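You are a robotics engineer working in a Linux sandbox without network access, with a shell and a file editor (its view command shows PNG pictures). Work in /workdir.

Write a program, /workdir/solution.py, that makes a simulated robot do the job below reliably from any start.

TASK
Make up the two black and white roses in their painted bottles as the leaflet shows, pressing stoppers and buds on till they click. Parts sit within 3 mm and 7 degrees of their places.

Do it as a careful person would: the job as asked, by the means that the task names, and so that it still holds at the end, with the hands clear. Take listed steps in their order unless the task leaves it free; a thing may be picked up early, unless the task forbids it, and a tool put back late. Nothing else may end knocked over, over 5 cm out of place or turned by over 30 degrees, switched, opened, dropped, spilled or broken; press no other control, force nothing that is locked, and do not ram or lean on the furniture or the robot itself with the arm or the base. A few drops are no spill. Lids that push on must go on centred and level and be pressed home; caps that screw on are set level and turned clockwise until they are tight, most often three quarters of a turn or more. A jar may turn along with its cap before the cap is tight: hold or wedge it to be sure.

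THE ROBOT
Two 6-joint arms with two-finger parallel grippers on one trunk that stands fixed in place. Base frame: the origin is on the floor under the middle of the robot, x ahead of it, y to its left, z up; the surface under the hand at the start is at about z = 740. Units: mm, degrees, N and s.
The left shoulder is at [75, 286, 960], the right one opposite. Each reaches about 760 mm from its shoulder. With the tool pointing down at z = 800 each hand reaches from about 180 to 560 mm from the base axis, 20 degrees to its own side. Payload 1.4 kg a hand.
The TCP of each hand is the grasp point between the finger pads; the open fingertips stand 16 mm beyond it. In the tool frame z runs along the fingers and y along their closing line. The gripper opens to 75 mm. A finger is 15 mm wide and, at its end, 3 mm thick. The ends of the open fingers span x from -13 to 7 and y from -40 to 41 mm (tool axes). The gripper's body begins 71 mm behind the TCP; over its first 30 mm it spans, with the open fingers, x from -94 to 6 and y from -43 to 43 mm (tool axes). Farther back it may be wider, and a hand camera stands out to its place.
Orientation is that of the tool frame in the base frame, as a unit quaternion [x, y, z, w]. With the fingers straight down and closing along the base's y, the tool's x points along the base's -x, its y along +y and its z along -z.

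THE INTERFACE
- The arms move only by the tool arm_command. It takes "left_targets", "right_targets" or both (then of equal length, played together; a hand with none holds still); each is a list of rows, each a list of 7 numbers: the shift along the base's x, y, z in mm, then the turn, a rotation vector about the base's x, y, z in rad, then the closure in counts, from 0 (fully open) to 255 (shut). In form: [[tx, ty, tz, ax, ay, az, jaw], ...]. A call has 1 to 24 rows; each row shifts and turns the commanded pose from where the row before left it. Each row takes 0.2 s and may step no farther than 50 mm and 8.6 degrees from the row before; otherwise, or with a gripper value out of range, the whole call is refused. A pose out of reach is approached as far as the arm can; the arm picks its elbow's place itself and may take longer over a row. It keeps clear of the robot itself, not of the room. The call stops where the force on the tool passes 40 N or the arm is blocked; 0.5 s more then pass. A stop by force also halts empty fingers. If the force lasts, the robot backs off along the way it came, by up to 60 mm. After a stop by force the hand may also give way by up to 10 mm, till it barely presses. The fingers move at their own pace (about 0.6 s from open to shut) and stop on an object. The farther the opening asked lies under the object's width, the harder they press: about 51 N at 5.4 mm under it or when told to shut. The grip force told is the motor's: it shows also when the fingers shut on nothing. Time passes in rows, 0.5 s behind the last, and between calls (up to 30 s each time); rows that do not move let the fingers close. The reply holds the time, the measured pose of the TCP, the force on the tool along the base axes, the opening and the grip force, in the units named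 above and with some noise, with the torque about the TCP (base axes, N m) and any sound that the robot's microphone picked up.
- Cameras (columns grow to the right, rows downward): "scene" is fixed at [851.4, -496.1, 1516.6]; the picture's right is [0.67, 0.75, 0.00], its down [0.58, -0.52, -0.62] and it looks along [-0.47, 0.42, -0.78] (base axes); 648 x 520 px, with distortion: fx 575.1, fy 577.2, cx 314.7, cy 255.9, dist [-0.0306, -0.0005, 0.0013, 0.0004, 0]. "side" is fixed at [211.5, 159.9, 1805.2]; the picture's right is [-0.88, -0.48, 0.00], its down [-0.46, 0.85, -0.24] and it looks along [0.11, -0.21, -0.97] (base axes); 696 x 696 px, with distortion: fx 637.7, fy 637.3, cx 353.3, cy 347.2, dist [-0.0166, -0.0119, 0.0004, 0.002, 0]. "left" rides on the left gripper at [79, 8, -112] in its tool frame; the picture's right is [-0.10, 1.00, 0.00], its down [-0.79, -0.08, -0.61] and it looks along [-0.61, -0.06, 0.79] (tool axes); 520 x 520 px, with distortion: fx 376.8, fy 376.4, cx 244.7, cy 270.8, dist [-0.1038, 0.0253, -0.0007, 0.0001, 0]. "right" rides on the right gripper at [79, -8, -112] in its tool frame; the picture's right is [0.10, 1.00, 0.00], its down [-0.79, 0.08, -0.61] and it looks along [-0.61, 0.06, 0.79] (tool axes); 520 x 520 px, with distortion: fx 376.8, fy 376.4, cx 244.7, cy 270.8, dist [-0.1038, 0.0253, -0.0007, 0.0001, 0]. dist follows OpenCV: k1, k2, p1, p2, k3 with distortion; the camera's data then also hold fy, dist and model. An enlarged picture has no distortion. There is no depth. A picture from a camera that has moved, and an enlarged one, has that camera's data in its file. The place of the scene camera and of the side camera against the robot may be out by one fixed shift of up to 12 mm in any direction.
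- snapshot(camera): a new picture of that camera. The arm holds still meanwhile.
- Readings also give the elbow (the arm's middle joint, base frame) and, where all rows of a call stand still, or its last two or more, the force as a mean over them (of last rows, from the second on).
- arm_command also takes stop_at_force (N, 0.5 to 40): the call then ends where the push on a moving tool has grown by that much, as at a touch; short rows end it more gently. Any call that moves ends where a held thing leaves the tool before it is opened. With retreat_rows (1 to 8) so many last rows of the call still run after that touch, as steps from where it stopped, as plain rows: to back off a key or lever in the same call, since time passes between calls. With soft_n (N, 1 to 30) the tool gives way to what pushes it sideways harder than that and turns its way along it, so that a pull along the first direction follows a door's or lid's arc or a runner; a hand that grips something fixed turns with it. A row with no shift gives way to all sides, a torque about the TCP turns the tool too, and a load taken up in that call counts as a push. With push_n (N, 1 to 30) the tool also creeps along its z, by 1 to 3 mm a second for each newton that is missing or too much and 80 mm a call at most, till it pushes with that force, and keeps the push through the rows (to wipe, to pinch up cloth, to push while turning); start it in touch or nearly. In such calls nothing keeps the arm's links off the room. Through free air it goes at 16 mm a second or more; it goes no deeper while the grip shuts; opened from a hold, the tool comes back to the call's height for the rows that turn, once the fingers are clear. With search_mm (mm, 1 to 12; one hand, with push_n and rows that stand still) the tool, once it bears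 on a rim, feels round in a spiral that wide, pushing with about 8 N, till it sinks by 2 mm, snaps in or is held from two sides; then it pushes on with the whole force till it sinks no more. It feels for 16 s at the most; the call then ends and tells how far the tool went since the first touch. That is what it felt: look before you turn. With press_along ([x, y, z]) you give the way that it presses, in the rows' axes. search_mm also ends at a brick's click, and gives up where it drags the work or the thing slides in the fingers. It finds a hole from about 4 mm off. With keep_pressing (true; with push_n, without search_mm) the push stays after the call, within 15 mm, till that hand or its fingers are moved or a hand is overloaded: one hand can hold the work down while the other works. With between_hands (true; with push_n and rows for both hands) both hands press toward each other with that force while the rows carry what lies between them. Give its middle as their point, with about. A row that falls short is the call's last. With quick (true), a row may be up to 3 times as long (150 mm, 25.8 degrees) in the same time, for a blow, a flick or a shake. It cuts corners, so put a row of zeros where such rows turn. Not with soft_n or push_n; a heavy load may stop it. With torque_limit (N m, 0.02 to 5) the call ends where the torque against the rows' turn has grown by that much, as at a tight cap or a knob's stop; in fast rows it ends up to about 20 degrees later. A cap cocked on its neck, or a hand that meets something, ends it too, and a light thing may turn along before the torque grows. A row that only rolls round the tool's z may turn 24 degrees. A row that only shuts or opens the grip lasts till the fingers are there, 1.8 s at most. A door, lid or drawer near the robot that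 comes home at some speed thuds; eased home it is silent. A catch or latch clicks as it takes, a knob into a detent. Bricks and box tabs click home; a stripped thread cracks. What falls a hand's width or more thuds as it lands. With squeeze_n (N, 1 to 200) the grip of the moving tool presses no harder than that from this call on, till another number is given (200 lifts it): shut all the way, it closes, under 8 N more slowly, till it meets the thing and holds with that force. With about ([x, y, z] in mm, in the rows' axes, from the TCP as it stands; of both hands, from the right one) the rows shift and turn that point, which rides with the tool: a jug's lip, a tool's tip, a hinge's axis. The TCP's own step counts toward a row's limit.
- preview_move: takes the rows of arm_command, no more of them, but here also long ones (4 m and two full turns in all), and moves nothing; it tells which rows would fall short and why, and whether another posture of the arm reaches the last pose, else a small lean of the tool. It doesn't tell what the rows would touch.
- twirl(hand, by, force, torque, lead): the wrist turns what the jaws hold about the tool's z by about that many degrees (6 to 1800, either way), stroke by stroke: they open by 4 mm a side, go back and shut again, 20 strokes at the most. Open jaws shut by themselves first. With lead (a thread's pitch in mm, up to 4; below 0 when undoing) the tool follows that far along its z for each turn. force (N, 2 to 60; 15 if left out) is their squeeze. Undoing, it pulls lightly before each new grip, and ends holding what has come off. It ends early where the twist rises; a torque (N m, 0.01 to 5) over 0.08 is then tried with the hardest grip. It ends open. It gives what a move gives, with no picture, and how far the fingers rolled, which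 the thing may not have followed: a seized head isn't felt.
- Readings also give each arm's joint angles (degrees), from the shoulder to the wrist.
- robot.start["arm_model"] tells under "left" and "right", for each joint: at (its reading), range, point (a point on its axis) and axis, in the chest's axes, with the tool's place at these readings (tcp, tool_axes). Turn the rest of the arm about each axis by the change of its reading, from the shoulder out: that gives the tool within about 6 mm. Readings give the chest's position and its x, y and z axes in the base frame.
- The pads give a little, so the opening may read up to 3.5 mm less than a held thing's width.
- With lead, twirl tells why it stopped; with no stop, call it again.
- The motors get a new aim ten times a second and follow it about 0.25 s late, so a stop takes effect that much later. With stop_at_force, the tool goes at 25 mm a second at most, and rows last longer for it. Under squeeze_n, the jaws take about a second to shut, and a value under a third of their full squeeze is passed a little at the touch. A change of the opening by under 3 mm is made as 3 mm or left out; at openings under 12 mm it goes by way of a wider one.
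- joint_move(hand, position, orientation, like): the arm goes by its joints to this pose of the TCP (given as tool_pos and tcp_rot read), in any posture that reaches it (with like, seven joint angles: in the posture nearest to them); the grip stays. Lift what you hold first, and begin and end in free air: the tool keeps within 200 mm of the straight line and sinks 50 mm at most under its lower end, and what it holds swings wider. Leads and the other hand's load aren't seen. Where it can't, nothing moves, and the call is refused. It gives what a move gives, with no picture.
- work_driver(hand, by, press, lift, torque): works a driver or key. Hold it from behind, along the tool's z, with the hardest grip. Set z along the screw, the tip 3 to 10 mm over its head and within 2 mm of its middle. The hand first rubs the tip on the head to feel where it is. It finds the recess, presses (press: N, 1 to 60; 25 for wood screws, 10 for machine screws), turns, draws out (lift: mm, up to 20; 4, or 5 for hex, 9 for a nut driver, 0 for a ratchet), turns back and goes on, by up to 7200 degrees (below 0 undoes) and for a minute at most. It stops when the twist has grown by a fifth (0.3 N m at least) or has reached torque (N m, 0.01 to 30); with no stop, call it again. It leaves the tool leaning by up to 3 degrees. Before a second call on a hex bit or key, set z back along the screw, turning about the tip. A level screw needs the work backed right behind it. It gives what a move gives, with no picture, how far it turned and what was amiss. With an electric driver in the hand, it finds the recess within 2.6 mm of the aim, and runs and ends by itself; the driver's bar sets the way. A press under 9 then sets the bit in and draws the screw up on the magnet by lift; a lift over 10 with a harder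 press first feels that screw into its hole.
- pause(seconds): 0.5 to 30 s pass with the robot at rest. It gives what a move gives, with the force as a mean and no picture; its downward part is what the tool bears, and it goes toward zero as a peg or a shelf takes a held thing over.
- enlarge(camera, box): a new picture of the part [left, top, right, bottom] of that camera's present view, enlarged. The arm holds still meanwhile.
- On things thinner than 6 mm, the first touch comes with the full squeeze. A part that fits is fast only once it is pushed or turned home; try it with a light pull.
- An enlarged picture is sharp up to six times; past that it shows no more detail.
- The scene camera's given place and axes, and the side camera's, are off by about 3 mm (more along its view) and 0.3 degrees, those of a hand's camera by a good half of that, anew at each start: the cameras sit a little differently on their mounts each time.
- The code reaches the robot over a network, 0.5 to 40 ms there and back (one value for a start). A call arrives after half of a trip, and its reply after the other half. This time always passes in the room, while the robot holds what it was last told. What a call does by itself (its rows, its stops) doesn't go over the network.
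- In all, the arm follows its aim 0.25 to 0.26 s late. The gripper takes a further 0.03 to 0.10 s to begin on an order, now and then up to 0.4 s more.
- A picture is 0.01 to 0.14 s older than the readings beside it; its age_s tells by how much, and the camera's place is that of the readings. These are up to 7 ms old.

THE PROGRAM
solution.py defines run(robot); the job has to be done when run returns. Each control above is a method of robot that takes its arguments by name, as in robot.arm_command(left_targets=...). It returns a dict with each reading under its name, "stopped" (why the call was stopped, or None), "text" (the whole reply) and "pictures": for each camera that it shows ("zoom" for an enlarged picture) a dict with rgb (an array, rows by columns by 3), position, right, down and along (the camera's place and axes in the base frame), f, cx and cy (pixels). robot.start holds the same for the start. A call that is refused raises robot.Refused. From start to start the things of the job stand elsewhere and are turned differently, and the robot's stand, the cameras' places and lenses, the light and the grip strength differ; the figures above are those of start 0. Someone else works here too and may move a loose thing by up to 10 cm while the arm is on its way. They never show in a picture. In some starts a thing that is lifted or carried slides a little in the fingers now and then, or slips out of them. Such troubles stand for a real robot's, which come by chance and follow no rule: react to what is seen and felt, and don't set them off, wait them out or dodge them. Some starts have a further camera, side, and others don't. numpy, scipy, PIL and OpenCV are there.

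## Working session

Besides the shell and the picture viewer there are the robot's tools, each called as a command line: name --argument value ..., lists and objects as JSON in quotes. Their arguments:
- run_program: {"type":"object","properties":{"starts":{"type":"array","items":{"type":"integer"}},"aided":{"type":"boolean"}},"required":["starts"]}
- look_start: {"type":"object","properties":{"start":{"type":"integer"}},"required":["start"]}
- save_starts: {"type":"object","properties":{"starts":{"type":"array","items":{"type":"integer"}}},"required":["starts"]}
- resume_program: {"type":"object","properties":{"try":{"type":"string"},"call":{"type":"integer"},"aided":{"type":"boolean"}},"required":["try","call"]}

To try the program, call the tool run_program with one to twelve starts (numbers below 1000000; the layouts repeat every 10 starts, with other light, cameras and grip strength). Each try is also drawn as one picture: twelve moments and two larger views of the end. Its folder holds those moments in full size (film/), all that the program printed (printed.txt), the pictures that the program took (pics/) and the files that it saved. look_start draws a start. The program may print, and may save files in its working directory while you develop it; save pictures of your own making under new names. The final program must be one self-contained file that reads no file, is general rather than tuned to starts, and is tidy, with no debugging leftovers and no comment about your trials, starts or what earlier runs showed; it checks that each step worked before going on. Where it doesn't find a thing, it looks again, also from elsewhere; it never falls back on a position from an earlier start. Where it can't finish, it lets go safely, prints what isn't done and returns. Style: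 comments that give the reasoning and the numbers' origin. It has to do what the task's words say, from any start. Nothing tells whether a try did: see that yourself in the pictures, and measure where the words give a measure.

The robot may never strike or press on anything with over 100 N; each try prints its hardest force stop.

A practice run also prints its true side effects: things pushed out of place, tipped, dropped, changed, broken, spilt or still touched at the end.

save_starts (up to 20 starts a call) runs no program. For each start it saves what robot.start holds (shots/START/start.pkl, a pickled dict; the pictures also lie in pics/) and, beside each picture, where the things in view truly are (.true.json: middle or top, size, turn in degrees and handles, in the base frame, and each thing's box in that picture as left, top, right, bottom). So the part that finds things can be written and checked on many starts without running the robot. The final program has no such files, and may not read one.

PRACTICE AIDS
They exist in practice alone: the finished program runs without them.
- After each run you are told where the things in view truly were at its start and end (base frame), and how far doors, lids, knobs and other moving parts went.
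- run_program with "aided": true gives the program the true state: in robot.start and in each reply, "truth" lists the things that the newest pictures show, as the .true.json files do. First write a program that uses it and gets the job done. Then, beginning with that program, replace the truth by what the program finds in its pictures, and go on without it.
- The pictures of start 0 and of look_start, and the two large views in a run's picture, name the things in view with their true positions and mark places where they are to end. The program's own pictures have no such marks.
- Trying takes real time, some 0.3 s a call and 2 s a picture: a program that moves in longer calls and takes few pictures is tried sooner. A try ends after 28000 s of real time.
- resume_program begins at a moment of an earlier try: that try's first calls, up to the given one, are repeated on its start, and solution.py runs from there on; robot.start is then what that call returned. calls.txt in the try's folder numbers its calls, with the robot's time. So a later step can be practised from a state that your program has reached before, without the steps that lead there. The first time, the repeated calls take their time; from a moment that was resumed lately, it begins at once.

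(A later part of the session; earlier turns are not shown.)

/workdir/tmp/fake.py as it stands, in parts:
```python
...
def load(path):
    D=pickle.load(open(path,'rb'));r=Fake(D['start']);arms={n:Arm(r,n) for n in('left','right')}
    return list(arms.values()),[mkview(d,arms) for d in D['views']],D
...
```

```bash
cd /workdir && cat src/d_solid.py src/e_plan.py src/f_calib.py
```

```text
# --------------------------------------------------------------------------------------
# Solids, for keeping clear of things and for knowing what hides what.
# --------------------------------------------------------------------------------------

class Solid:
    """A convex solid, held as its corners and its bounding planes."""

    def __init__(self, corners, planes=None):
        self.corners = np.asarray(corners, float)
        if planes is None:
            planes = ConvexHull(self.corners).equations
            planes = planes[np.unique(planes.round(3), axis=0, return_index=True)[1]]
        self.planes = planes
        self.low, self.high = self.corners.min(0), self.corners.max(0)

    def at(self, T):
        return Solid(carry(T, self.corners), self.planes @ inv(T))

    def distance(self, points):
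        """Signed distance; beside an edge it is on the short side, which is the safe one."""
        return (points @ self.planes[:, :3].T + self.planes[:, 3]).max(-1)

    def hides(self, eye, points, margin=0.0):
        """Which lines of sight pass through the solid, grown by the margin."""
        start = self.planes[:, :3] @ eye + self.planes[:, 3] - margin
        slope = (points - eye) @ self.planes[:, :3].T
        cut = -start / np.where(np.abs(slope) < 1e-9, 1e-9, slope)
        enter = np.where(slope < -1e-9, cut, 0).max(-1)
        leave = np.where(slope >= -1e-9, cut, 1).min(-1)
        return np.maximum(enter, 0) < np.minimum(leave, 1)


def box(xs, ys, zs):
    return Solid(list(itertools.product(xs, ys, zs)))


def ring(radius, z, count=12, centre=(0, 0)):
    around = np.linspace(0, 2 * np.pi, count, endpoint=False)
    return np.c_[centre[0] + radius * np.cos(around), centre[1] + radius * np.sin(around), np.full(count, z)]


def turned(profile, centre=(0, 0), count=12):
    """The convex solid of revolution round z through the (radius, z) pairs."""
    return Solid(np.vstack([ring(r, z, count, centre) for r, z in profile]))


def clearance(solids, points, radii, far=30.0):
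    """The least gap (up to far) between any solid and spheres; points: (..., spheres, 3)."""
    flat = points.reshape(-1, 3)
    reach = np.broadcast_to(radii, points.shape[:-1]).ravel()
    gap = np.full(len(flat), far)
    if len(flat):
        x, y, z = np.ascontiguousarray(flat.T)
        pad = far + np.max(radii)
        low, high = flat.min(0) - pad, flat.max(0) + pad
        for solid in solids:
            if (solid.low > high).any() or (solid.high < low).any():
                continue
            a, b = solid.low - pad, solid.high + pad
            near = np.flatnonzero((z < b[2]) & (z > a[2]) & (y > a[1]) & (y < b[1]) & (x > a[0]) & (x < b[0]))
            gap[near] = np.minimum(gap[near], solid.distance(flat[near]) - reach[near])
    return gap.reshape(points.shape[:-1]).min(-1)


# The gripper in its tool frame, measured in the other hand's pictures. A finger is a
# triangle with a straight edge on the camera's side, and it thickens toward its root.
TIP = 16.0
FINGER_DEPTH = [0, 32, 57, 75, 84]                  # from the tip
FINGER_THICK = [2.2, 7.4, 17, 24, 24]
FINGER_BACK = [-5.5, -35, -60, -94, -94]            # x of the slanted edge
FINGER_FRONT = 6.0


def finger_solids(gap):
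    out = []
    for side in (1, -1):
        cuts = [[(x, side * (gap / 2 + y), TIP - d) for x in (back, FINGER_FRONT) for y in (0, thick)]
                for d, thick, back in zip(FINGER_DEPTH, FINGER_THICK, FINGER_BACK)]
        out += [Solid(cuts[0] + cuts[1]), Solid(cuts[1] + cuts[2]), Solid(cuts[2] + cuts[3] + cuts[4])]
    return out


HAND_SOLIDS = [box((-96, 8), (-45, 45), (-97, -66)), turned([(32, -95), (32, -215)], (-44, 0))]


def hand_spheres(gap, side):
    """Spheres (x, y, z, radius) that fill the fingers, the gripper's body and its camera."""
    out = []
    for depth in (1.2, 4, 8, 13, 19, 26, 34, 43, 53, 64, 75):
        r = np.interp(depth, FINGER_DEPTH, FINGER_THICK) / 2
        back = np.interp(depth, FINGER_DEPTH, FINGER_BACK)
        for x in np.linspace(back + r, FINGER_FRONT - r, 3 if depth < 10 else 5):
            out += [(x, s * (gap / 2 + r), TIP - depth, r) for s in (1, -1)]
    out += [(x, y, -82, 19) for x in (-81, -56, -32, -7) for y in (-30, 0, 30)]
    out += [(-44, 0, z, 34) for z in (-110, -140, -170)] + [(-82, 0, -105, 18)]
    out += [(x, 4 * side, -128, 14) for x in (5, 30, 55)] + [(88, 8 * side, -123, 30)]
    return np.array(out, float)


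def link_spheres(chain, q):
    """Centres (..., n, 3) and radii of spheres round the upper arm, forearm and wrist."""
    _, points, axes = chain.frames(q)
    shoulder, elbow, wrist, cross = (points[..., i, :] for i in (1, 2, 3, 4))
    centres = [shoulder + (elbow - shoulder) * t for t in (0.5, 0.75)]
    centres += [elbow + (wrist - elbow) * t for t in np.linspace(0, 1, 6)]
    centres += [(wrist + cross) / 2, cross + 45 * chain.side * axes[..., 4, :]]
    return np.stack(centres, -2), np.array([42, 42, 62, 58, 52, 48, 45, 45, 48, 42.0])


# The robot's own shelf and post.
TRUNK = [box((-70, 168), (-405, 405), (840, 897)), box((-70, 110), (-90, 90), (0, 840)),
         turned([(32, 890), (32, 1900)], (-30, 0))]


# --------------------------------------------------------------------------------------
# Free space and paths.
# --------------------------------------------------------------------------------------

class Space:
    """What one arm, with a given opening and load, has to keep clear of."""

    SPARE = 3.0         # degrees kept from the joints' ends: a command runs ahead of its joint

    def __init__(self, arm, solids, other=None, gap=None, load=None):
        self.arm, self.solids = arm, TRUNK + list(solids)
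        self.hand = hand_spheres(arm.gap if gap is None else gap, arm.side)
        if load is not None:
            self.hand = np.vstack([self.hand, np.c_[load, np.full(len(load), 1.0)]])
        self.other = None if other is None else Space(other, []).spheres(other.q)

    def spheres(self, q):
        errors = self.arm.errors
        true = q + errors.bend(q, 0)
        links, radii = link_spheres(errors.chain, true)
        hand = carry(errors.chain.forward(true), self.hand[:, :3])
        return np.concatenate([hand, links], -2), np.r_[self.hand[:, 3], radii]

    def within_limits(self, q):
        low, high = self.arm.limits.T
        with np.errstate(invalid="ignore"):
            # With the elbow nearly straight, small moves of the tool need big ones of the joints.
            return ((q > low + self.SPARE) & (q < high - self.SPARE)).all(-1) & (q[..., 2] > 27)

    def gaps(self, q, far=30.0):
        """The clearance in each of the postures q (n x 6); -99 where the joints cannot go."""
        out = np.full(len(q), -99.0)
        valid = np.flatnonzero(self.within_limits(q))
        for rows in np.array_split(valid, len(valid) // 400 + 1) if len(valid) else []:
            points, radii = self.spheres(q[rows])
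            out[rows] = clearance(self.solids, points, radii, far)
            if self.other is not None:
                out[rows] = np.minimum(out[rows], self.gaps_to_other(points, radii))
        return out

    def gaps_to_other(self, points, radii):
        centres, sizes = self.other
        near = ((centres > points.min((0, 1)) - 150) & (centres < points.max((0, 1)) + 150)).all(1)
        if not near.any():
            return np.inf
        # Every other sphere will do, for the arms keep 12 mm more from each other than from things.
        points, radii = points[:, ::-2], radii[::-2]
        centres, sizes = centres[near][::-2], sizes[near][::-2]
        square = (points ** 2).sum(-1)[..., None] + (centres ** 2).sum(-1) - 2 * points @ centres.T
        return (np.sqrt(np.maximum(square, 0)) - sizes - radii[:, None]).min((1, 2)) - 12

    def line(self, a, b):
        """Postures from a to b, so close together that no point of the hand moves over some 10 mm."""
        sweep = np.abs(b - a) @ [8, 8, 7, 4, 3, 2]
        return np.linspace(a, b, int(sweep / 14) + 2)

    def path(self, goal, margin=14.0):
        """Waypoints to the goal: a straight line of the joints if that is free, else two random trees."""
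        start = self.arm.q
        low, high = self.arm.limits.T
        start = np.clip(start, low + self.SPARE + 0.1, high - self.SPARE - 0.1)
        start[2] = max(start[2], 27.1)
        ends = np.array([start, goal])
        end_gaps = self.gaps(ends)

        def free_part(a, b):
            """The free postures from a toward b. Near its ends a path may be as tight as they are."""
            line = self.line(a, b)
            away = np.abs(line[:, None] - ends) @ [8, 8, 7, 4, 3, 2]
            need = np.minimum(margin, (end_gaps - 0.5 + 0.1 * away).min(1))
            blocked = np.flatnonzero(self.gaps(line, margin + 1) < need)
            return (line, True) if not len(blocked) else (line[:blocked[0]], False)

        if end_gaps[1] < -50:
            raise Trouble("the %s arm cannot reach that far" % self.arm.name)
        if free_part(start, goal)[1]:
            return [goal]
        rng = np.random.default_rng(0)
        trees = [[[start]], [[goal]]]
        for count in range(600):
            own, far = trees[count % 2], trees[1 - count % 2]
            aim = start + (goal - start) * rng.uniform() + rng.normal([0, -10, -8, 5, 0, 0], [18, 15, 18, 20, 20, 25])
            branch = min(own, key=lambda b: norm(b[-1] - aim))
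            line, _ = free_part(branch[-1], aim)
            if len(line) < 5:
                continue
            own.append(branch + [line[-3]])
            match = min(far, key=lambda b: norm(b[-1] - own[-1][-1]))
            if free_part(own[-1][-1], match[-1])[1]:
                way = own[-1] + match[::-1]
                way = way[::-1] if count % 2 else way
                short = [0]
                while short[-1] < len(way) - 1:
                    i = short[-1]
                    short.append(next(j for j in range(len(way) - 1, i, -1) if j == i + 1 or free_part(way[i], way[j])[1]))
                return [way[i] for i in short[1:]]
        raise Trouble("no free path for the %s arm" % self.arm.name)


# --------------------------------------------------------------------------------------
# Calibration. The hands truly lie millimetres and degrees from where they are read, but the
# difference is a smooth function of the joints (see Errors). It is found by following
# features of the bench through the hands' pictures.
# --------------------------------------------------------------------------------------

BASE_TOP = 777.0


def feature_tracks(views):
    """Features seen in three views or more, as arrays of view, track and pixel."""
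    sift = cv2.SIFT_create(700, contrastThreshold=0.012, enable_precise_upscale=True)
    found = []
    for view in views:
        keys, codes = sift.detectAndCompute(cv2.cvtColor(view.rgb, cv2.COLOR_RGB2GRAY), view.open_mask())
        pixels = np.array([key.pt for key in keys]).reshape(-1, 2)
        spots = view.on_plane(pixels, 760)
        keep = (spots[:, 0] > 230) & (spots[:, 0] < 1000) & (np.abs(spots[:, 1]) < 700)
        codes = np.zeros((0, 128), np.float32) if codes is None else codes[keep]
        found.append((pixels[keep], np.sqrt(codes / codes.sum(1, keepdims=True)), spots[keep, :2]))
    parent = {}

    def root(node):
        while parent.setdefault(node, node) != node:
            node = parent[node]
        return node

    for i, j in itertools.combinations(range(len(views)), 2):
        (pa, ca, sa), (pb, cb, sb) = found[i], found[j]
        if min(len(pa), len(pb)) < 14:
            continue
        # Uncalibrated, the two rays of one feature meet the bench some centimetres apart.
        apart = (sa ** 2).sum(1)[:, None] + (sb ** 2).sum(1) - 2 * sa @ sb.T
        like = np.where(apart < 130 ** 2, ca @ cb.T, 0)
        best, (second, first) = like.argmax(1), np.partition(like, -2, axis=1)[:, -2:].T
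        good = (1 - first < 0.55 * (1 - second)) & (first > 0.87) & (like.argmax(0)[best] == np.arange(len(pa)))
        pairs = np.flatnonzero(good)
        if len(pairs) >= 14:
            _, agree = cv2.findFundamentalMat(pa[pairs], pb[best[pairs]], cv2.FM_RANSAC, 1.0, 0.99, 500)
            if agree is not None and agree.sum() >= 12:
                for a in pairs[agree.ravel() > 0]:
                    parent[root((i, a))] = root((j, best[a]))
    tracks = {}
    for node in list(parent):
        tracks.setdefault(root(node), []).append(node)
    tracks = [t for t in tracks.values() if len(t) >= 3 and len({v for v, _ in t}) == len(t)]
    if len(tracks) < 100:
        raise Trouble("too few features of the bench to calibrate the arms")
    rows = [(v, k, *found[v][0][n]) for k, track in enumerate(tracks) for v, n in track]
    rows = np.array(rows)
    return rows[:, 0].astype(int), rows[:, 1].astype(int), rows[:, 2:]


def flat_patch(points, slope, tolerance, within):
    """The biggest set of points on one plane of about that slope (degrees); its mask and normal."""
    rng = np.random.default_rng(0)
    a, b, c = points[rng.integers(len(points), size=(3, 1500))]
    normals = unit(np.cross(b - a, c - a))
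    normals *= np.where(normals[:, 2:] < 0, -1, 1)
    on = np.abs(normals @ points.T - (normals * a).sum(1)[:, None]) < tolerance
    on &= (np.abs(angle(normals, Z) - slope) < within)[:, None] & (norm(normals) > 0.5)[:, None]
    on = on[on.sum(1).argmax()]
    if on.sum() < 12:
        return on, None
    normal = np.linalg.svd(points[on] - points[on].mean(0), full_matrices=False)[2][2]
    return on, normal * np.sign(normal[2])


def adjust(arms, views, tracks):
    """Bundle adjustment of the cameras' poses, tied to the arms' models. Returns the features' places."""
    which, track, pixels = tracks
    count, size = len(views), len(Errors.MEAN)
    T = np.array([view.T for view in views])
    K = np.array([view.K for view in views])[which]
    spots = np.array([views[v].on_plane(p, 765) for v, p in zip(which, pixels)])
    points = np.array([np.median(spots[track == k], 0) for k in range(track.max() + 1)])
    unmodelled = np.array([0.35] * 3 + [0.06] * 3)      # what the model leaves over: mm, degrees
    marble = np.zeros(len(points), bool)
    for step in range(32):
        offset = points[track] - T[which, :3, 3]
        seen = np.einsum("nij,nkj,nk->ni", K, T[which, :3, :3], offset)
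        depth = np.maximum(seen[:, 2:], 30)
        misfit = seen[:, :2] / depth - pixels
        by_point = (K[:, :2] - (seen[:, :2] / depth)[..., None] * Z) @ np.swapaxes(T[which, :3, :3], 1, 2)
        by_point /= depth[..., None]
        by_camera = np.concatenate([-by_point, np.radians(np.cross(by_point, offset[:, None]))], 2)
        # Wrong matches fade out as the scale of the robust weight shrinks to the pixel noise.
        weight = 1 / (1 + (misfit ** 2).sum(1) / max(0.6, 30 * 0.7 ** step) ** 2) / 0.5 ** 2
        by_both = np.concatenate([by_camera, by_point], 2)
        blocks = np.einsum("n,nki,nkj->nij", weight, by_both, by_both)
        pulls = np.einsum("n,nki,nk->ni", weight, by_both, misfit)
        own, pull = np.zeros((count, 6, 6)), np.zeros((count, 6))
        firm, drag = np.tile(1e-4 * np.eye(3), (len(points), 1, 1)), np.zeros((len(points), 3))
        link = np.zeros((len(points), count, 6, 3))
        np.add.at(own, which, blocks[:, :6, :6])
        np.add.at(pull, which, pulls[:, :6])
        np.add.at(firm, track, blocks[:, 6:, 6:])
        np.add.at(drag, track, pulls[:, 6:])
        if step in (16, 22):
            # The arms alone do not tell what is level. The veined top of the base does.
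            near = (np.abs(points - [420, 0, BASE_TOP]) < [110, 170, 12]).all(1)
            marble[near] = flat_patch(points[near], 0, 0.6, 4)[0]
        firm[marble, 2, 2] += 1 / 0.4 ** 2
        drag[marble, 2] += (points[marble, 2] - BASE_TOP) / 0.4 ** 2
        link[track, which] = blocks[:, :6, 6:]
        link, soft = link.reshape(len(points), -1, 3), np.linalg.inv(firm)
        H, g = np.zeros((6 * count + 2 * size,) * 2), np.zeros(6 * count + 2 * size)
        H[:6 * count, :6 * count] = block_diag(*own) - np.tensordot(link @ soft, link, ([0, 2], [0, 2]))
        g[:6 * count] = pull.ravel() - np.einsum("pij,pj->i", link @ soft, drag)
        for n, arm in enumerate(arms):
            mine = [i for i, view in enumerate(views) if view.arm is arm]
            q, slack = (np.array([getattr(views[i], name) for i in mine]) for name in ("q", "slack"))
            trials = arm.errors.values + np.vstack([np.zeros(size), 0.01 * np.eye(size)])
            models = [Errors(arm.side, arm.given_mount, values) for values in trials]
            gaps = np.array([step_to(m.tool(q, slack) @ m.mount, T[mine]) / unmodelled for m in models])
            rows = np.zeros((6 * len(mine) + size, len(g)))
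            columns = 6 * count + n * size + np.arange(size)
            rows[:-size, columns] = (gaps[1:] - gaps[0]).reshape(size, -1).T / 0.01
            rows[np.arange(6 * len(mine)), (6 * np.array(mine)[:, None] + np.arange(6)).ravel()] = \
                np.tile(1 / unmodelled, len(mine))
            rows[-size:, columns] = np.diag(1 / Errors.SPREAD)
            H += rows.T @ rows
            g += rows.T @ np.r_[gaps[0].ravel(), (arm.errors.values - Errors.MEAN) / Errors.SPREAD]
        change = -np.linalg.solve(H, g)
        T = nudged(T, change[:6 * count].reshape(-1, 6))
        points -= np.einsum("pij,pj->pi", soft, drag + change[:6 * count] @ link)
        for arm, part in zip(arms, change[6 * count:].reshape(2, size)):
            arm.errors = Errors(arm.side, arm.given_mount, arm.errors.values + part)
    for view, placed in zip(views, T):
        view.screens = [solid.at(placed @ inv(view.T)) for solid in view.screens]
        view.T = placed
    sound = np.bincount(track[norm(misfit) < 1], minlength=len(points)) >= 3
    return points[sound & (np.trace(soft, axis1=1, axis2=2) < 3.0 ** 2)]
```

```bash
cd /workdir && cat src/g_fit.py src/h_kit.py; cat tmp/e4.py tmp/e5.py tmp/e6.py tmp/env.py tmp/fake.py tmp/shapes_dev.py
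```

```text
# --------------------------------------------------------------------------------------
# Fitting a known shape to the edges in calibrated pictures.
# --------------------------------------------------------------------------------------

class Shape:
    """A triangle mesh. Each loft is an array (rings, points, 3) that closes on itself both ways."""

    def __init__(self, *lofts):
        self.vertices = np.vstack([loft.reshape(-1, 3) for loft in lofts])
        faces, first = [], 0
        for loft in lofts:
            a = first + np.arange(loft[..., 0].size).reshape(loft.shape[:2])
            b, d = np.roll(a, -1, 1), np.roll(a, -1, 0)
            c = np.roll(b, -1, 0)
            faces += [np.stack(corners, -1).reshape(-1, 3) for corners in ((a, b, c), (a, c, d))]
            first += a.size
        self.faces = np.vstack(faces)
        self.triangles = self.vertices[self.faces]
        a, b, c = self.triangles.transpose(1, 0, 2)
        normals = np.cross(b - a, c - a)
        self.areas, self.normals = norm(normals) / 2, unit(normals)
        self.offsets = (self.normals * a).sum(1)
        pairs = np.sort(self.faces[:, [0, 1, 1, 2, 2, 0]].reshape(-1, 2), 1)
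        order = np.lexsort(pairs.T)
        ends, sides = pairs[order][::2], (order // 3).reshape(-1, 2)
        real = (self.areas[sides] > 0.02).any(1) & (norm(self.vertices[ends[:, 0]] - self.vertices[ends[:, 1]]) > 0.1)
        self.ends, self.sides = ends[real], sides[real]
        self.sharp = angle(*self.normals[self.sides.T]) > 50
        self.middle = (self.vertices.min(0) + self.vertices.max(0)) / 2
        self.radius = norm(self.vertices - self.middle).max()

    def hides(self, eye, points):
        """Which points lie behind a face, by more than the model's own roughness."""
        a, b, c = (self.triangles[(self.normals @ eye > self.offsets + 0.5) & (self.areas > 0.02)] - eye).transpose(1, 0, 2)
        duals = np.array([np.cross(b, c), np.cross(c, a), np.cross(a, b)]) / (a * np.cross(b, c)).sum(1)[:, None]
        rays = points - eye
        shares = (rays - 0.8 * unit(rays)).astype(np.float32) @ duals.transpose(0, 2, 1).astype(np.float32)
        return ((shares.min(0) > 0) & (shares.sum(0) > 1)).any(1)


class Body:
    """A shape at a pose."""

    def __init__(self, shape, T):
        self.shape, self.T = shape, T

    @property
    def middle(self):
        return carry(self.T, self.shape.middle)

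    def hides(self, eye, points):
        hidden = np.zeros(len(points), bool)
        rays = unit(points - eye)
        near = norm(np.cross(rays, self.middle - eye)) < self.shape.radius
        if near.any():
            hidden[near] = self.shape.hides(carry(inv(self.T), eye), carry(inv(self.T), points[near]))
        return hidden

    def outline(self, view, others=(), count=300):
        """Points spread over the edges that the view shows of it, and the edges' directions there."""
        shape = self.shape
        eye = carry(inv(self.T), view.eye)
        one, two = (shape.normals @ eye > shape.offsets)[shape.sides.T]
        start, end = shape.vertices[shape.ends[(one != two) | (one & shape.sharp)].T]
        lengths = norm(np.cross(end - start, unit(start - eye)))
        marks = (np.arange(count) + 0.5) / count * lengths.sum()
        edge = np.searchsorted(np.cumsum(lengths), marks)
        left = (np.cumsum(lengths)[edge] - marks) / lengths[edge]
        points = carry(self.T, end[edge] - left[:, None] * (end - start)[edge])
        ways = unit(end - start)[edge] @ self.T[:3, :3].T
        pixels, depth = view.project(points)
        keep = np.flatnonzero(view.inside(pixels, 4) & (depth > 20))
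        for thing in (self, *others):
            keep = keep[~thing.hides(view.eye, points[keep])]
        for solid in view.screens:
            keep = keep[~solid.hides(view.eye, points[keep], 0.7)]
        return points[keep], ways[keep]


def edge_tensor(view):
    """Squared slopes of the log colours (xx, xy, yy), so that edges on black count like others."""
    if view.tensor is None:
        level = cv2.GaussianBlur(np.log(view.rgb.astype(np.float32) + 18), (0, 0), 0.9)
        dy, dx = np.gradient(level, axis=(0, 1))
        tensor = np.dstack([(dx * dx).sum(2), (dx * dy).sum(2), (dy * dy).sum(2)])
        grain = np.sqrt(np.median(tensor[..., 0] + tensor[..., 2]))
        view.tensor = tensor / max(0.025, 3 * grain) ** 2
    return view.tensor


def nearby_edges(view, points, ways, reach):
    """For each point: the way across its edge as the view sees it, the distances (mm) that way
    to the few best edges in the picture, their strengths (0 to 1), and the size of a pixel."""
    pixels, depth = view.project(points)
    across = unit(np.cross(ways, points - view.eye))
    normals = view.project(points + 0.1 * across)[0] - pixels
    tangents = unit(view.project(points + 0.1 * ways)[0] - pixels)
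    normals -= (normals * tangents).sum(1)[:, None] * tangents
    pixel, normals = 0.1 / norm(normals), unit(normals)
    span = int(np.clip(reach / np.median(pixel), 5, 90))
    spots = pixels[:, None] + np.arange(-span, span + 1)[:, None] * normals[:, None]
    xx, xy, yy = np.moveaxis(sample(edge_tensor(view), spots), -1, 0) * view.inside(spots)
    nx, ny = normals.T[..., None].astype(np.float32)
    power = np.maximum(nx * nx * xx + 2 * nx * ny * xy + ny * ny * yy, 0)
    before, here, after = (np.sqrt(power[:, cut]) for cut in (slice(-2), slice(1, -1), slice(2, None)))
    peak = (here > before) & (here >= after) & (here > 0.6) & (power > 0.8 * (xx + yy))[:, 1:-1]
    where = np.arange(1 - span, span) + (after - before) / np.maximum(4 * here - 2 * before - 2 * after, 1e-6)
    strength = np.where(peak, here ** 2 / (1 + here ** 2), 0)
    best = np.argsort(-strength * (1 - 0.3 * np.abs(np.linspace(-1, 1, 2 * span - 1))), 1)[:, :5]
    return (across, np.take_along_axis(where, best, 1).clip(-span, span) * pixel[:, None],
            np.take_along_axis(strength, best, 1), pixel)


def fit(bodies, views, spreads, others=(), reach=4.0, starts=20, rounds=3):
    """Move the bodies till their edges lie on those in the views.

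    spreads: for each body, how far off it may be (6 x 6 covariance of a nudge about its middle).
    Each view may also be off sideways by its own view.doubt; the bodies share that, so they are
    found more exactly against each other than against the room. Leaves on each body: support (the
    share of its outline that met an edge, less the share that would by chance), seen (how much of
    the outline was in view) and spread.
    """
    rng = np.random.default_rng(0)
    size = 6 * len(bodies)
    # Apparent size says little of distance: a tenth of a millimetre in a model is 1% of a small part.
    spread = block_diag(*spreads, *[np.diag([view.doubt, view.doubt, 2.0]) ** 2 for view in views])
    firm, moved = np.linalg.inv(spread), np.zeros(len(spread))
    for body in bodies:
        body.support, body.seen = 0.0, 0.0
    for count in range(rounds):
        rows = []
        for (b, body), (v, view) in itertools.product(enumerate(bodies), enumerate(views)):
            points, ways = body.outline(view, [*others, *(other for other in bodies if other is not body)])
            if len(points) >= 8:
                axes = swing(view.T[:3, 2], bodies[0].middle - view.eye) @ view.T[:3, :3]
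                slip = axes @ moved[size + 3 * v:][:3]
                across, where, strength, pixel = nearby_edges(view, points + slip, ways, reach)
                A = np.zeros((len(points), len(spread)))
                A[:, 6 * b:6 * b + 6] = np.c_[across, np.radians(np.cross(points - body.middle, across))]
                A[:, size + 3 * v:size + 3 * v + 3] = across @ axes
                fine = np.hypot(0.55 * pixel, 0.1 + 0.002 * body.shape.radius)
                rows.append((A, where, strength, fine, np.full(len(A), b), np.maximum(reach, 5 * pixel)))
        if not rows:
            return
        A, where, strength, fine, owner, span = map(np.concatenate, zip(*rows))
        squares = (A[:, :, None] * A[:, None]).reshape(len(A), -1)
        # Several starts, scattered as far as the search reaches, each narrowing from its own width.
        x = rng.multivariate_normal(0 * moved, spread, starts if count == 0 else 4)
        x *= np.minimum(1, 0.5 * reach / np.maximum((x @ A.T).std(1), 1e-6))[:, None]
        x[:2] = 0
        wide = np.r_[0.05, 0.5, rng.uniform(0.1, 0.4, len(x) - 2)][:, None] * reach
        for step in range(14):
            width = np.maximum(fine, wide * 0.75 ** step * (step < 12))
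            off = where - (x @ A.T)[..., None]
            like = strength * np.exp(-0.5 * (off / width[..., None]) ** 2)
            total = like.sum(2)
            # Neighbouring points err alike, so some eight of them count as one measurement.
            weight = 1 / (0.15 + total) / width ** 2 / 8
            H = ((weight * total) @ squares).reshape(len(x), len(moved), -1) + firm
            pull = (weight * (like * off).sum(2)) @ A - (x + moved) @ firm
            x += np.linalg.solve(H, pull[..., None])[..., 0]
        best = np.argmax(np.log1p(total / 0.3).sum(1) / 8 - 0.5 * (((x + moved) @ firm) * (x + moved)).sum(1))
        moved += x[best]
        met = (strength * (np.abs(off[best]) < 2 * fine[:, None])).max(1)
        chance = np.minimum(strength.sum(1) * 2 * fine / span, 1)
        for b, body in enumerate(bodies):
            step = x[best, 6 * b:6 * b + 6]
            body.T = nudged(body.T, np.r_[step[:3] + (np.eye(3) - turn(step[3:])) @ (body.middle - body.T[:3, 3]), step[3:]])
            body.spread = np.linalg.inv(H[best])[6 * b:6 * b + 6, 6 * b:6 * b + 6]
            body.seen = (owner == b).sum() / 300
            body.support = (met - 0.5 * chance)[owner == b].sum() / max((owner == b).sum(), 40)
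        reach = max(0.6 * reach, 2.0)


def loose(shift, tilt, spin=None, T=np.eye(4)):
    """A covariance of so many mm (one number, or one for each axis of T) and degrees."""
    sizes = np.r_[np.ones(3) * shift, np.ones(2) * tilt, tilt if spin is None else spin]
    axes = block_diag(T[:3, :3], T[:3, :3])
    return axes @ np.diag(sizes ** 2.0) @ axes.T


# --------------------------------------------------------------------------------------
# The kit. Sizes were measured by fitting these shapes to close-ups. Every part has its own
# z along the way it stands in the finished rose, and z = 0 at its foot.
# --------------------------------------------------------------------------------------

def lathe(profile, count=20):
    return np.array([ring(max(r, 0.01), z, count) for r, z in profile])


def tube(radius, height):
    return lathe([(BORE, 0), (radius, 0), (radius, height), (BORE, height)])


def slab(outline, low, high):
    outline = np.array(outline, float)
    middle = outline.mean(0)
    return np.array([np.c_[middle + (outline - middle) * scale, np.full(len(outline), z)]
                     for scale, z in ((1e-3, low), (1, low), (1, high), (1e-3, high))])


def block(length, width, low, high, x=0.0):
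    return slab(np.array([(1, 1), (-1, 1), (-1, -1), (1, -1)]) * [length / 2, width / 2] + [x, 0], low, high)


def cup_shape(petals, radius, height):
    """A bowl with a scalloped rim, each petal starting inside the last one, round a hub."""
    across = np.tile(np.arange(-4, 4) / 4, petals)
    around = np.linspace(0, 2 * np.pi, 8 * petals, endpoint=False) - np.pi / petals
    levels = np.array([0, 0.08, 0.22, 0.45, 0.72, 1])[:, None]
    rise = levels * (1 - 0.13 * across ** 2 * levels)
    r = 6.6 + (radius - 6.6) * np.interp(rise, levels[:, 0], [0, 0.34, 0.57, 0.76, 0.9, 1])
    r += 0.6 * np.where(across == -1, 0, across) * rise
    outer, inner = (np.stack([(r - wall) * np.cos(around), (r - wall) * np.sin(around),
                              height * rise + wall * (1 - levels)], -1) for wall in (0, 1.2))
    return Shape(tube(6.6, 6), np.concatenate([outer, inner[::-1]]))


def sprig_shape():
    along = 39.2 * np.array([0, 0.1, 0.25, 0.4, 0.55, 0.7, 0.85, 1])
    half = np.array([1.6, 6.5, 9.5, 10.4, 9.8, 8, 5.1, 0.8])
    leaf = slab(np.r_[np.c_[along, -half], np.c_[along, half][::-1]], -0.6, 0.6)
    leaf = carry(pose(about(Y, -37.4), [6.2, 0, 4.6]), leaf)
    return Shape(tube(6.6, 20), leaf, leaf * [-1, -1, 1])


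BORE = 3.55
import pickle,time
PARK=np.array([-25,-5,95,75,90,-25.])
def aimed(arm, target, eye, roll, off):
    along=unit(target-eye)
    inhand=unit(arm.errors.mount[:3,:3]@np.array([0,-np.tan(np.radians(off)),1]))
    R=turn(along*roll[:,None])@swing(FLIP@inhand+0*along,along)@FLIP
    return pose(R,eye-R@arm.errors.mount[:3,3])
def survey_postures(arm,space):
    out=[]
    for x,y,lean in ((250,90,12),(250,330,12),(430,110,-14),(430,350,-10)):
        T=pose(about(Z,-arm.side*(10 if y<200 else -15))@about(Y,lean)@FLIP,[x+40,y*arm.side,930 if x<300 else 940])
        out.append(arm.ideal.inverse(T))
    rng=np.random.default_rng(0);n=3000
    target=np.array([440,0,770])
    eye=target+unit(rng.normal([0,arm.side*.4,1],[.6,.6,.2],(n,3)))*rng.uniform(240,380,(n,1))
    q=arm.ideal.inverse(aimed(arm,target,eye,rng.uniform(-180,180,n),14))
    q=q[space.gaps(q)>20]
    for _ in range(11):
        out.append(q[norm(q[:,None]-np.array(out)).min(1).argmax()])
    order=[];here=arm.q
    while out:
        here=out.pop(int(np.argmin([np.abs(here-o).max() for o in out])));order.append(here)
    return order
def calibrate(robot):
    arms=[Arm(robot,'left'),Arm(robot,'right')]
    roof=[box((200,1200),(-900,900),(0,875)),Solid([(x,y,z) for x,z in((620,740),(770,1010),(1100,1010),(1100,740)) for y in(-350,350)])]
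    views=[]
    for a,o in (arms,arms[::-1]):
        o.go(Space(o,roof,a).path(PARK),0)
        sp=Space(a,roof,o)
        for q in survey_postures(a,sp):
            a.go(sp.path(q))
            views.append(a.look())
    return arms,views
def dump(arms,views,name,**kw):
    pickle.dump(dict(start={k:v for k,v in arms[0].robot.start.items()},views=[dict(rgb=v.rgb,K=v.K,T=v.T,arm=v.arm.name,q=v.q,slack=v.slack,screens=[s.corners for s in v.screens]) for v in views],**kw),open(name,'wb'))

def vant(arm,space,target,score,dist=(190,300),n=4000,seed=0,sol=()):
    rng=np.random.default_rng(seed)
    d=unit(rng.normal(size=(n,3)));d[:,2]=abs(d[:,2])
    eye=target+d*rng.uniform(*dist,(n,1))
    T=aimed(arm,target,eye,rng.uniform(-180,180,n),15)
    q=arm.errors.joints(T)
    ok=np.flatnonzero(space.within_limits(q))
    c=score(d[ok])+0.05*np.abs(q[ok]-arm.q).max(1)+0.03*norm(eye[ok]-target)
    ok=ok[np.argsort(c)]
    g=space.gaps(q[ok])
    for i in ok[g>18]:
        if not any(s.hides(eye[i],target[None])[0] for s in sol if s.distance(target)>0): return q[i],d[i]
    return None,None
def run(robot):
    import os;print(os.getcwd(),os.listdir('.'),os.path.exists('/workdir/tmp/lib.py'),[k for k in dir(robot) if k[0]!='_'])
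    arms,views=calibrate(robot)
    tr=feature_tracks(views);P=adjust(arms,views,tr)
    dump(arms,views,'survey.pkl',errs=[a.errors.values for a in arms],P=P)
    th=TRUTH
    sol=[box((200,1200),(-900,900),(0,752)),box((370,470),(-110,100),(740,778)),box((200,1200),(-900,-430),(0,800)),box((200,1200),(370,900),(0,790)),Solid([(x,y,z) for x,z in((640,740),(790,1010),(1100,1010),(1100,740)) for y in(-250,250)])]
    for n,p,w in th:
        h=870 if 'stem' in n or 'bottle' in n else 795
        if 'base' not in n: sol.append(turned([(30,740),(30,h)],p[:2]))
    shots=[];names=[]
    for k,(a,o) in enumerate((arms,arms[::-1])):
        o.go(Space(o,sol,a).path(PARK),0)
        for n,p,w in th:
            p=np.array(p,float)
            if (p[1]>-10)!=(k==0):continue
            prev=[]
            for j in range(3):
                sc=(lambda d:angle(d,Z)) if j==0 else (lambda d:abs(angle(d,Z)-75)) if j==1 else (lambda d:abs(angle(d,Z)-55)+abs(angle(d*[1,1,0],prev[-1]*[1,1,0])-90)*.5)
                sp=Space(a,sol,o)
                q,d=vant(a,sp,p,sc,sol=sol[1:])
                if q is None: print('no',n,j);prev.append(X);continue
                prev.append(d)
                a.go(sp.path(q))
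                shots.append(a.look(p,w));names.append((n,p,j))
    dump(arms,shots,'close.pkl',names=names)
TRUTH=[('bottleP',(518,114,806),140),('leafL',(573,282,763),90),('sleeveR',(364,-334,763),45),('calyxL',(370,119,754),40),('largeW',(440,-195,762),70),('medB',(460,238,762),56),('smallW',(501,-407,752),45),('bottleB',(566,-122,796),120),('leafR',(392,-133,763),90),('sleeveL',(473,184,763),45),('calyxR',(404,-281,754),40),('largeB',(295,219,762),70),('medW',(643,-270,753),56),('smallB',(273,85,753),45),('plate',(545,-5,765),90),('stemB',(525,235,809),140),('stemW',(525,-245,809),140),('baseL',(420,50,770),70),('baseR',(420,-60,770),70),('baseslot',(385,-5,772),80)]
import pickle
LOG=[]
def run(robot):
    a=Arm(robot,'left');o=Arm(robot,'right')
    o.go([np.array([-25,-5,95,75,90,-25.])],0)
    rng=np.random.default_rng(0);out=[]
    for i in range(40):
        while True:
            R=about(Z,rng.uniform(-90,60))@about(Y,rng.uniform(-40,5))@FLIP
            T=pose(R,[rng.uniform(330,480),rng.uniform(-50,300),rng.choice([900,960])])
            q=a.errors.joints(T)
            if Space(a,[]).within_limits(q):break
        a.go([a.errors.joints(shifted(T,[0,0,20]))],0)
        a.go([q],3)
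        n=len(LOG);e0=step_to(a.tool,T)
        ok=a.settle(T,Z*10,(.5,.5,1.2))
        e=step_to(a.tool,T);a.play([],5);e2=step_to(a.tool,T)
        out.append((ok,len(LOG)-n,e0,e,e2,a.q))
        LOG.append(None)
    pickle.dump((LOG,out),open('log.pkl','wb'))
import os,sys;os.environ['OPENBLAS_NUM_THREADS']='1'
sys.path.insert(0,'/workdir/tmp')
from lib import *
import pickle,json,glob,time
from mont import mont
np.set_printoptions(precision=2,suppress=True,linewidth=200)
def last(n=0,s='*'):
    r=sorted(glob.glob(f'/workdir/runs/*_start{s}'));return r[-1-n]
from env import *
class Fake:
    def __init__(s,start): s.start=start
def load(path):
    D=pickle.load(open(path,'rb'));r=Fake(D['start']);arms={n:Arm(r,n) for n in('left','right')}
    return list(arms.values()),[mkview(d,arms) for d in D['views']],D
def mkview(d,arms=None):
    v=View(dict(rgb=d['rgb'],f=d['K'][0,0],fy=d['K'][1,1],cx=d['K'][0,2],cy=d['K'][1,2]),d['T'])
    v.arm=arms[d['arm']] if arms else d['arm'];v.q=d['q'];v.slack=d['slack'];v.screens=[Solid(c) for c in d['screens']]
    return v
from fake import *
def lathe_(profile,count=20):
    return np.array([ring(max(r,.01),z,count) for r,z in profile])
def slab(outline,low,high):
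    o=np.array(outline,float);m=o.mean(0)
    return np.array([np.c_[m+(o-m)*s,np.full(len(o),z)] for s,z in((1e-3,low),(1,low),(1,high),(1e-3,high))])
def rect(a,b,c=(0,0)): return np.array([(a,b),(-a,b),(-a,-b),(a,-b)])/2+c
def tube(ro,ri,lo,hi,n=20): return lathe([(ri,lo),(ro,lo),(ro,hi),(ri,hi)],n)
def cup(n,p):
    H,z0,dip,spi,th,hr,hh,br=p[:8];rs=p[8:]
    u=np.tile((np.arange(8)-4)/4,n);a=np.arange(8*n)*np.pi/4/n-np.pi/n
    t=np.array([0,.08,.22,.45,.72,1.])
    f=t[:,None]*(1-dip*u**2*t[:,None]);z=z0+(H-z0)*f
    r=np.interp(f,t,rs)+spi*np.where(u==-1,0,u)*f
    o=np.stack([r*np.cos(a),r*np.sin(a),z],-1);i=np.stack([(r-th)*np.cos(a),(r-th)*np.sin(a),z+th*(1-t[:,None])],-1)
    i[0,:,:2]*=.9
    return [tube(hr,br,0,hh),np.concatenate([o,i[::-1]])]
def draw(view,bodies,others=(),size=520,gam=.7,slip=None):
    im=(255*(view.rgb/255.)**gam).astype(np.uint8);k=size/520
    im=cv2.resize(im,(size,size),interpolation=cv2.INTER_AREA)
    for b in bodies:
        P,_=b.outline(view,[*others,*[o for o in bodies if o is not b]],500)
        for x,y in (view.project(P)[0]+.5)*k-.5: cv2.circle(im,(int(x*16),int(y*16)),8,(255,0,0),-1,16,4)
    return im
def sheet(ims,fn,cols=3):
    ims=list(ims)
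    while len(ims)%cols: ims.append(ims[0]*0)
    cv2.imwrite('/workdir/tmp/'+fn,np.vstack([np.hstack(ims[i:i+cols]) for i in range(0,len(ims),cols)])[...,::-1])
def tune(make,p,sd,groups,iters=14,reach=2.5):
    """groups: list of [T,views]; joint fit of shape parameters, poses and view shifts"""
    p=np.array(p,float);p0=p.copy();sd=np.array(sd,float);n=len(p)
    nv=sum(len(g[1]) for g in groups);N=n+6*len(groups)+2*nv;tot=np.zeros(2*nv)
    for it in range(iters):
        S=Shape(*make(p));dV=[]
        for k in range(n):
            q=p.copy();q[k]+=1e-3;dV.append((np.vstack([l.reshape(-1,3) for l in make(q)])-S.vertices)/1e-3)
        dV=np.array(dV);rows=[];vi=0
        from scipy.spatial import cKDTree
        tree=cKDTree(S.vertices)
        for gi,g in enumerate(groups):
            b=Body(S,g[0])
            for v in g[1]:
                P,W=b.outline(v,g[2] if len(g)>2 else (),600)
                if len(P)<8: vi+=1;continue
                ac,wh,st,px=nearby_edges(v,P,W,reach)
                L=carry(inv(g[0]),P);a,c=S.vertices[S.ends.T];d=c-a
                t=np.clip(((L[:,None]-a)*d).sum(2)/(d*d).sum(1),0,1);e=norm(a+t[...,None]*d-L[:,None]).argmin(1);t=t[np.arange(len(L)),e][:,None]
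                D=dV[:,S.ends[e,0]]*(1-t)+dV[:,S.ends[e,1]]*t
                A=np.zeros((len(P),N));A[:,:n]=((D@g[0][:3,:3].T)*ac).sum(2).T
                A[:,n+6*gi:][:,:6]=np.c_[ac,np.radians(np.cross(P-g[0][:3,3],ac))]
                A[:,n+6*len(groups)+2*vi:][:,:2]=ac@v.T[:3,:2];vi+=1
                rows.append((A,wh,st,px))
        A,wh,st,px=map(np.concatenate,zip(*rows))
        w=np.maximum(np.hypot(.08,.5*px),reach*.4*.75**it);like=st*np.exp(-.5*(wh/w[:,None])**2);T=like.sum(1);k=1/(.15+T)/w**2/8
        pr=np.r_[1/sd**2,np.tile([1e-3,1e-3,1e-3,1e-2,1e-2,1e-3],len(groups)),np.full(2*nv,1/1.**2)]
        x=np.linalg.solve((A.T*k*T)@A+np.diag(pr),A.T@(k*(like*wh).sum(1))-pr*np.r_[p-p0,np.zeros(6*len(groups)),tot])
        p+=x[:n];vi=0;tot+=x[n+6*len(groups):]
        for gi,g in enumerate(groups):
            g[0]=nudged(g[0],x[n+6*gi:][:6])
            for v in g[1]: v.T=shifted(v.T,-v.T[:3,:2]@x[n+6*len(groups)+2*vi:][:2]);vi+=1
    print('p',p.round(2).tolist(),'met',((st*(abs(wh)<2*w[:,None])).max(1)).mean().round(2),'slips',tot.std().round(2))
    for g in groups: print('   ',g[0][:3,3],'tilt',angle(g[0][:3,2],Z).round(1),'yaw',np.degrees(np.arctan2(g[0][1,0],g[0][0,0])).round(1))
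    return p,Shape(*make(p))
def close(path='/workdir/runs/012_start6/close.pkl'):
    arms,views,D=load(path);G={}
    for v,(n,p,j) in zip(views,D['names']): G.setdefault(n,[p,[]])[1].append(v)
    return G
```

View /workdir/start0/pics/000_scene.png

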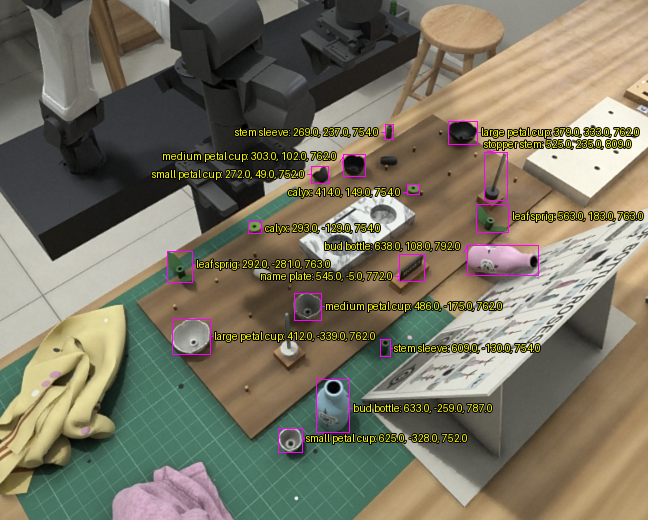

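View /workdir/start0/pics/000_side.png

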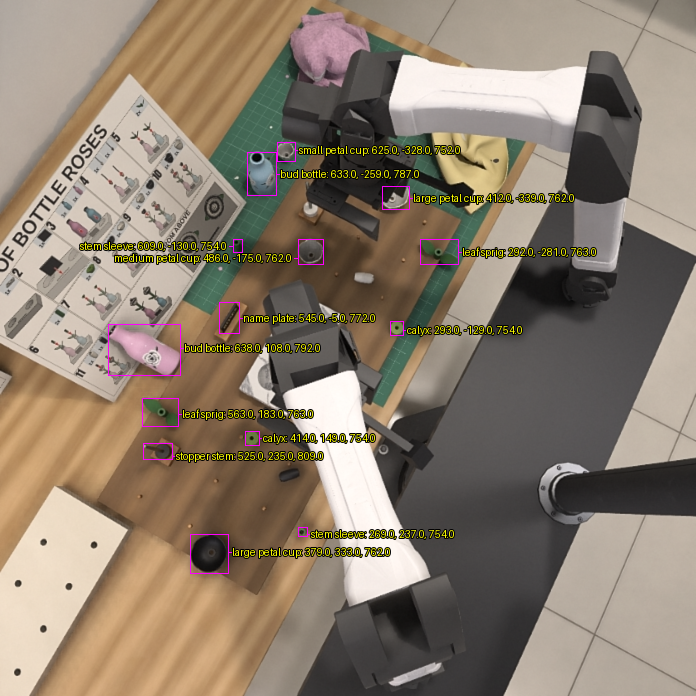

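```bash
cd /workdir && ls runs; for d in runs/00[1-4]*; do echo $d; ls $d/pics | head -30; done; python3 -c "
import pickle
s=pickle.load(open('shots/0/start.pkl','rb'));print(s['arm_model']['left']['range'],s['arm_model']['right']['range'])"
```

```text
002_start2
003_start0
004_start6
005_start6
006_start6
007_start1
007_start14
007_start6
008_start6
009_start6
010_start0
010_start6
011_start6
012_start6
013_start6
014_start1
runs/002_start2
000_left.json
000_left.png
000_right.json
000_right.png
000_scene.json
000_scene.png
000_side.json
000_side.png
runs/003_start0
000_left.json
000_left.png
000_right.json
000_right.png
000_scene.json
000_scene.png
000_side.json
000_side.png
001_zoom.json
001_zoom.png
002_zoom.json
002_zoom.png
003_zoom.json
003_zoom.png
004_zoom.json
004_zoom.png
005_zoom.json
005_zoom.png
006_zoom.json
006_zoom.png
007_zoom.json
007_zoom.png
008_left.json
008_left.png
runs/004_start6
000_left.json
000_left.png
000_right.json
000_right.png
000_scene.json
000_scene.png
000_side.json
000_side.png
001_zoom.json
001_zoom.png
002_zoom.json
002_zoom.png
003_zoom.json
003_zoom.png
004_zoom.json
004_zoom.png
005_zoom.json
005_zoom.png
006_zoom.json
006_zoom.png
007_zoom.json
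007_zoom.png
008_zoom.json
008_zoom.png
[[-148.0, 173.0], [-88.0, 118.0], [0.0, 0.0], [2.0, 175.0], [-88.0, 88.0], [2.0, 178.0], [-118.0, 118.0]] [[-148.0, 173.0], [-88.0, 118.0], [0.0, 0.0], [2.0, 175.0], [-88.0, 88.0], [2.0, 178.0], [-118.0, 118.0]]
```

```bash
cd /workdir && python3 -c "
import cv2,numpy as np,glob
for n,d in (('a','003_start0'),('b','004_start6')):
    f=sorted(glob.glob(f'runs/{d}/pics/*zoom.png'))[:9]
    ims=[cv2.resize(cv2.imread(x),(480,480)) for x in f]
    while len(ims)<9: ims.append(ims[0]*0)
    cv2.imwrite(f'tmp/{n}.png',np.vstack([np.hstack(ims[i:i+3]) for i in (0,3,6)]))
"
```

```text
(no output)
```

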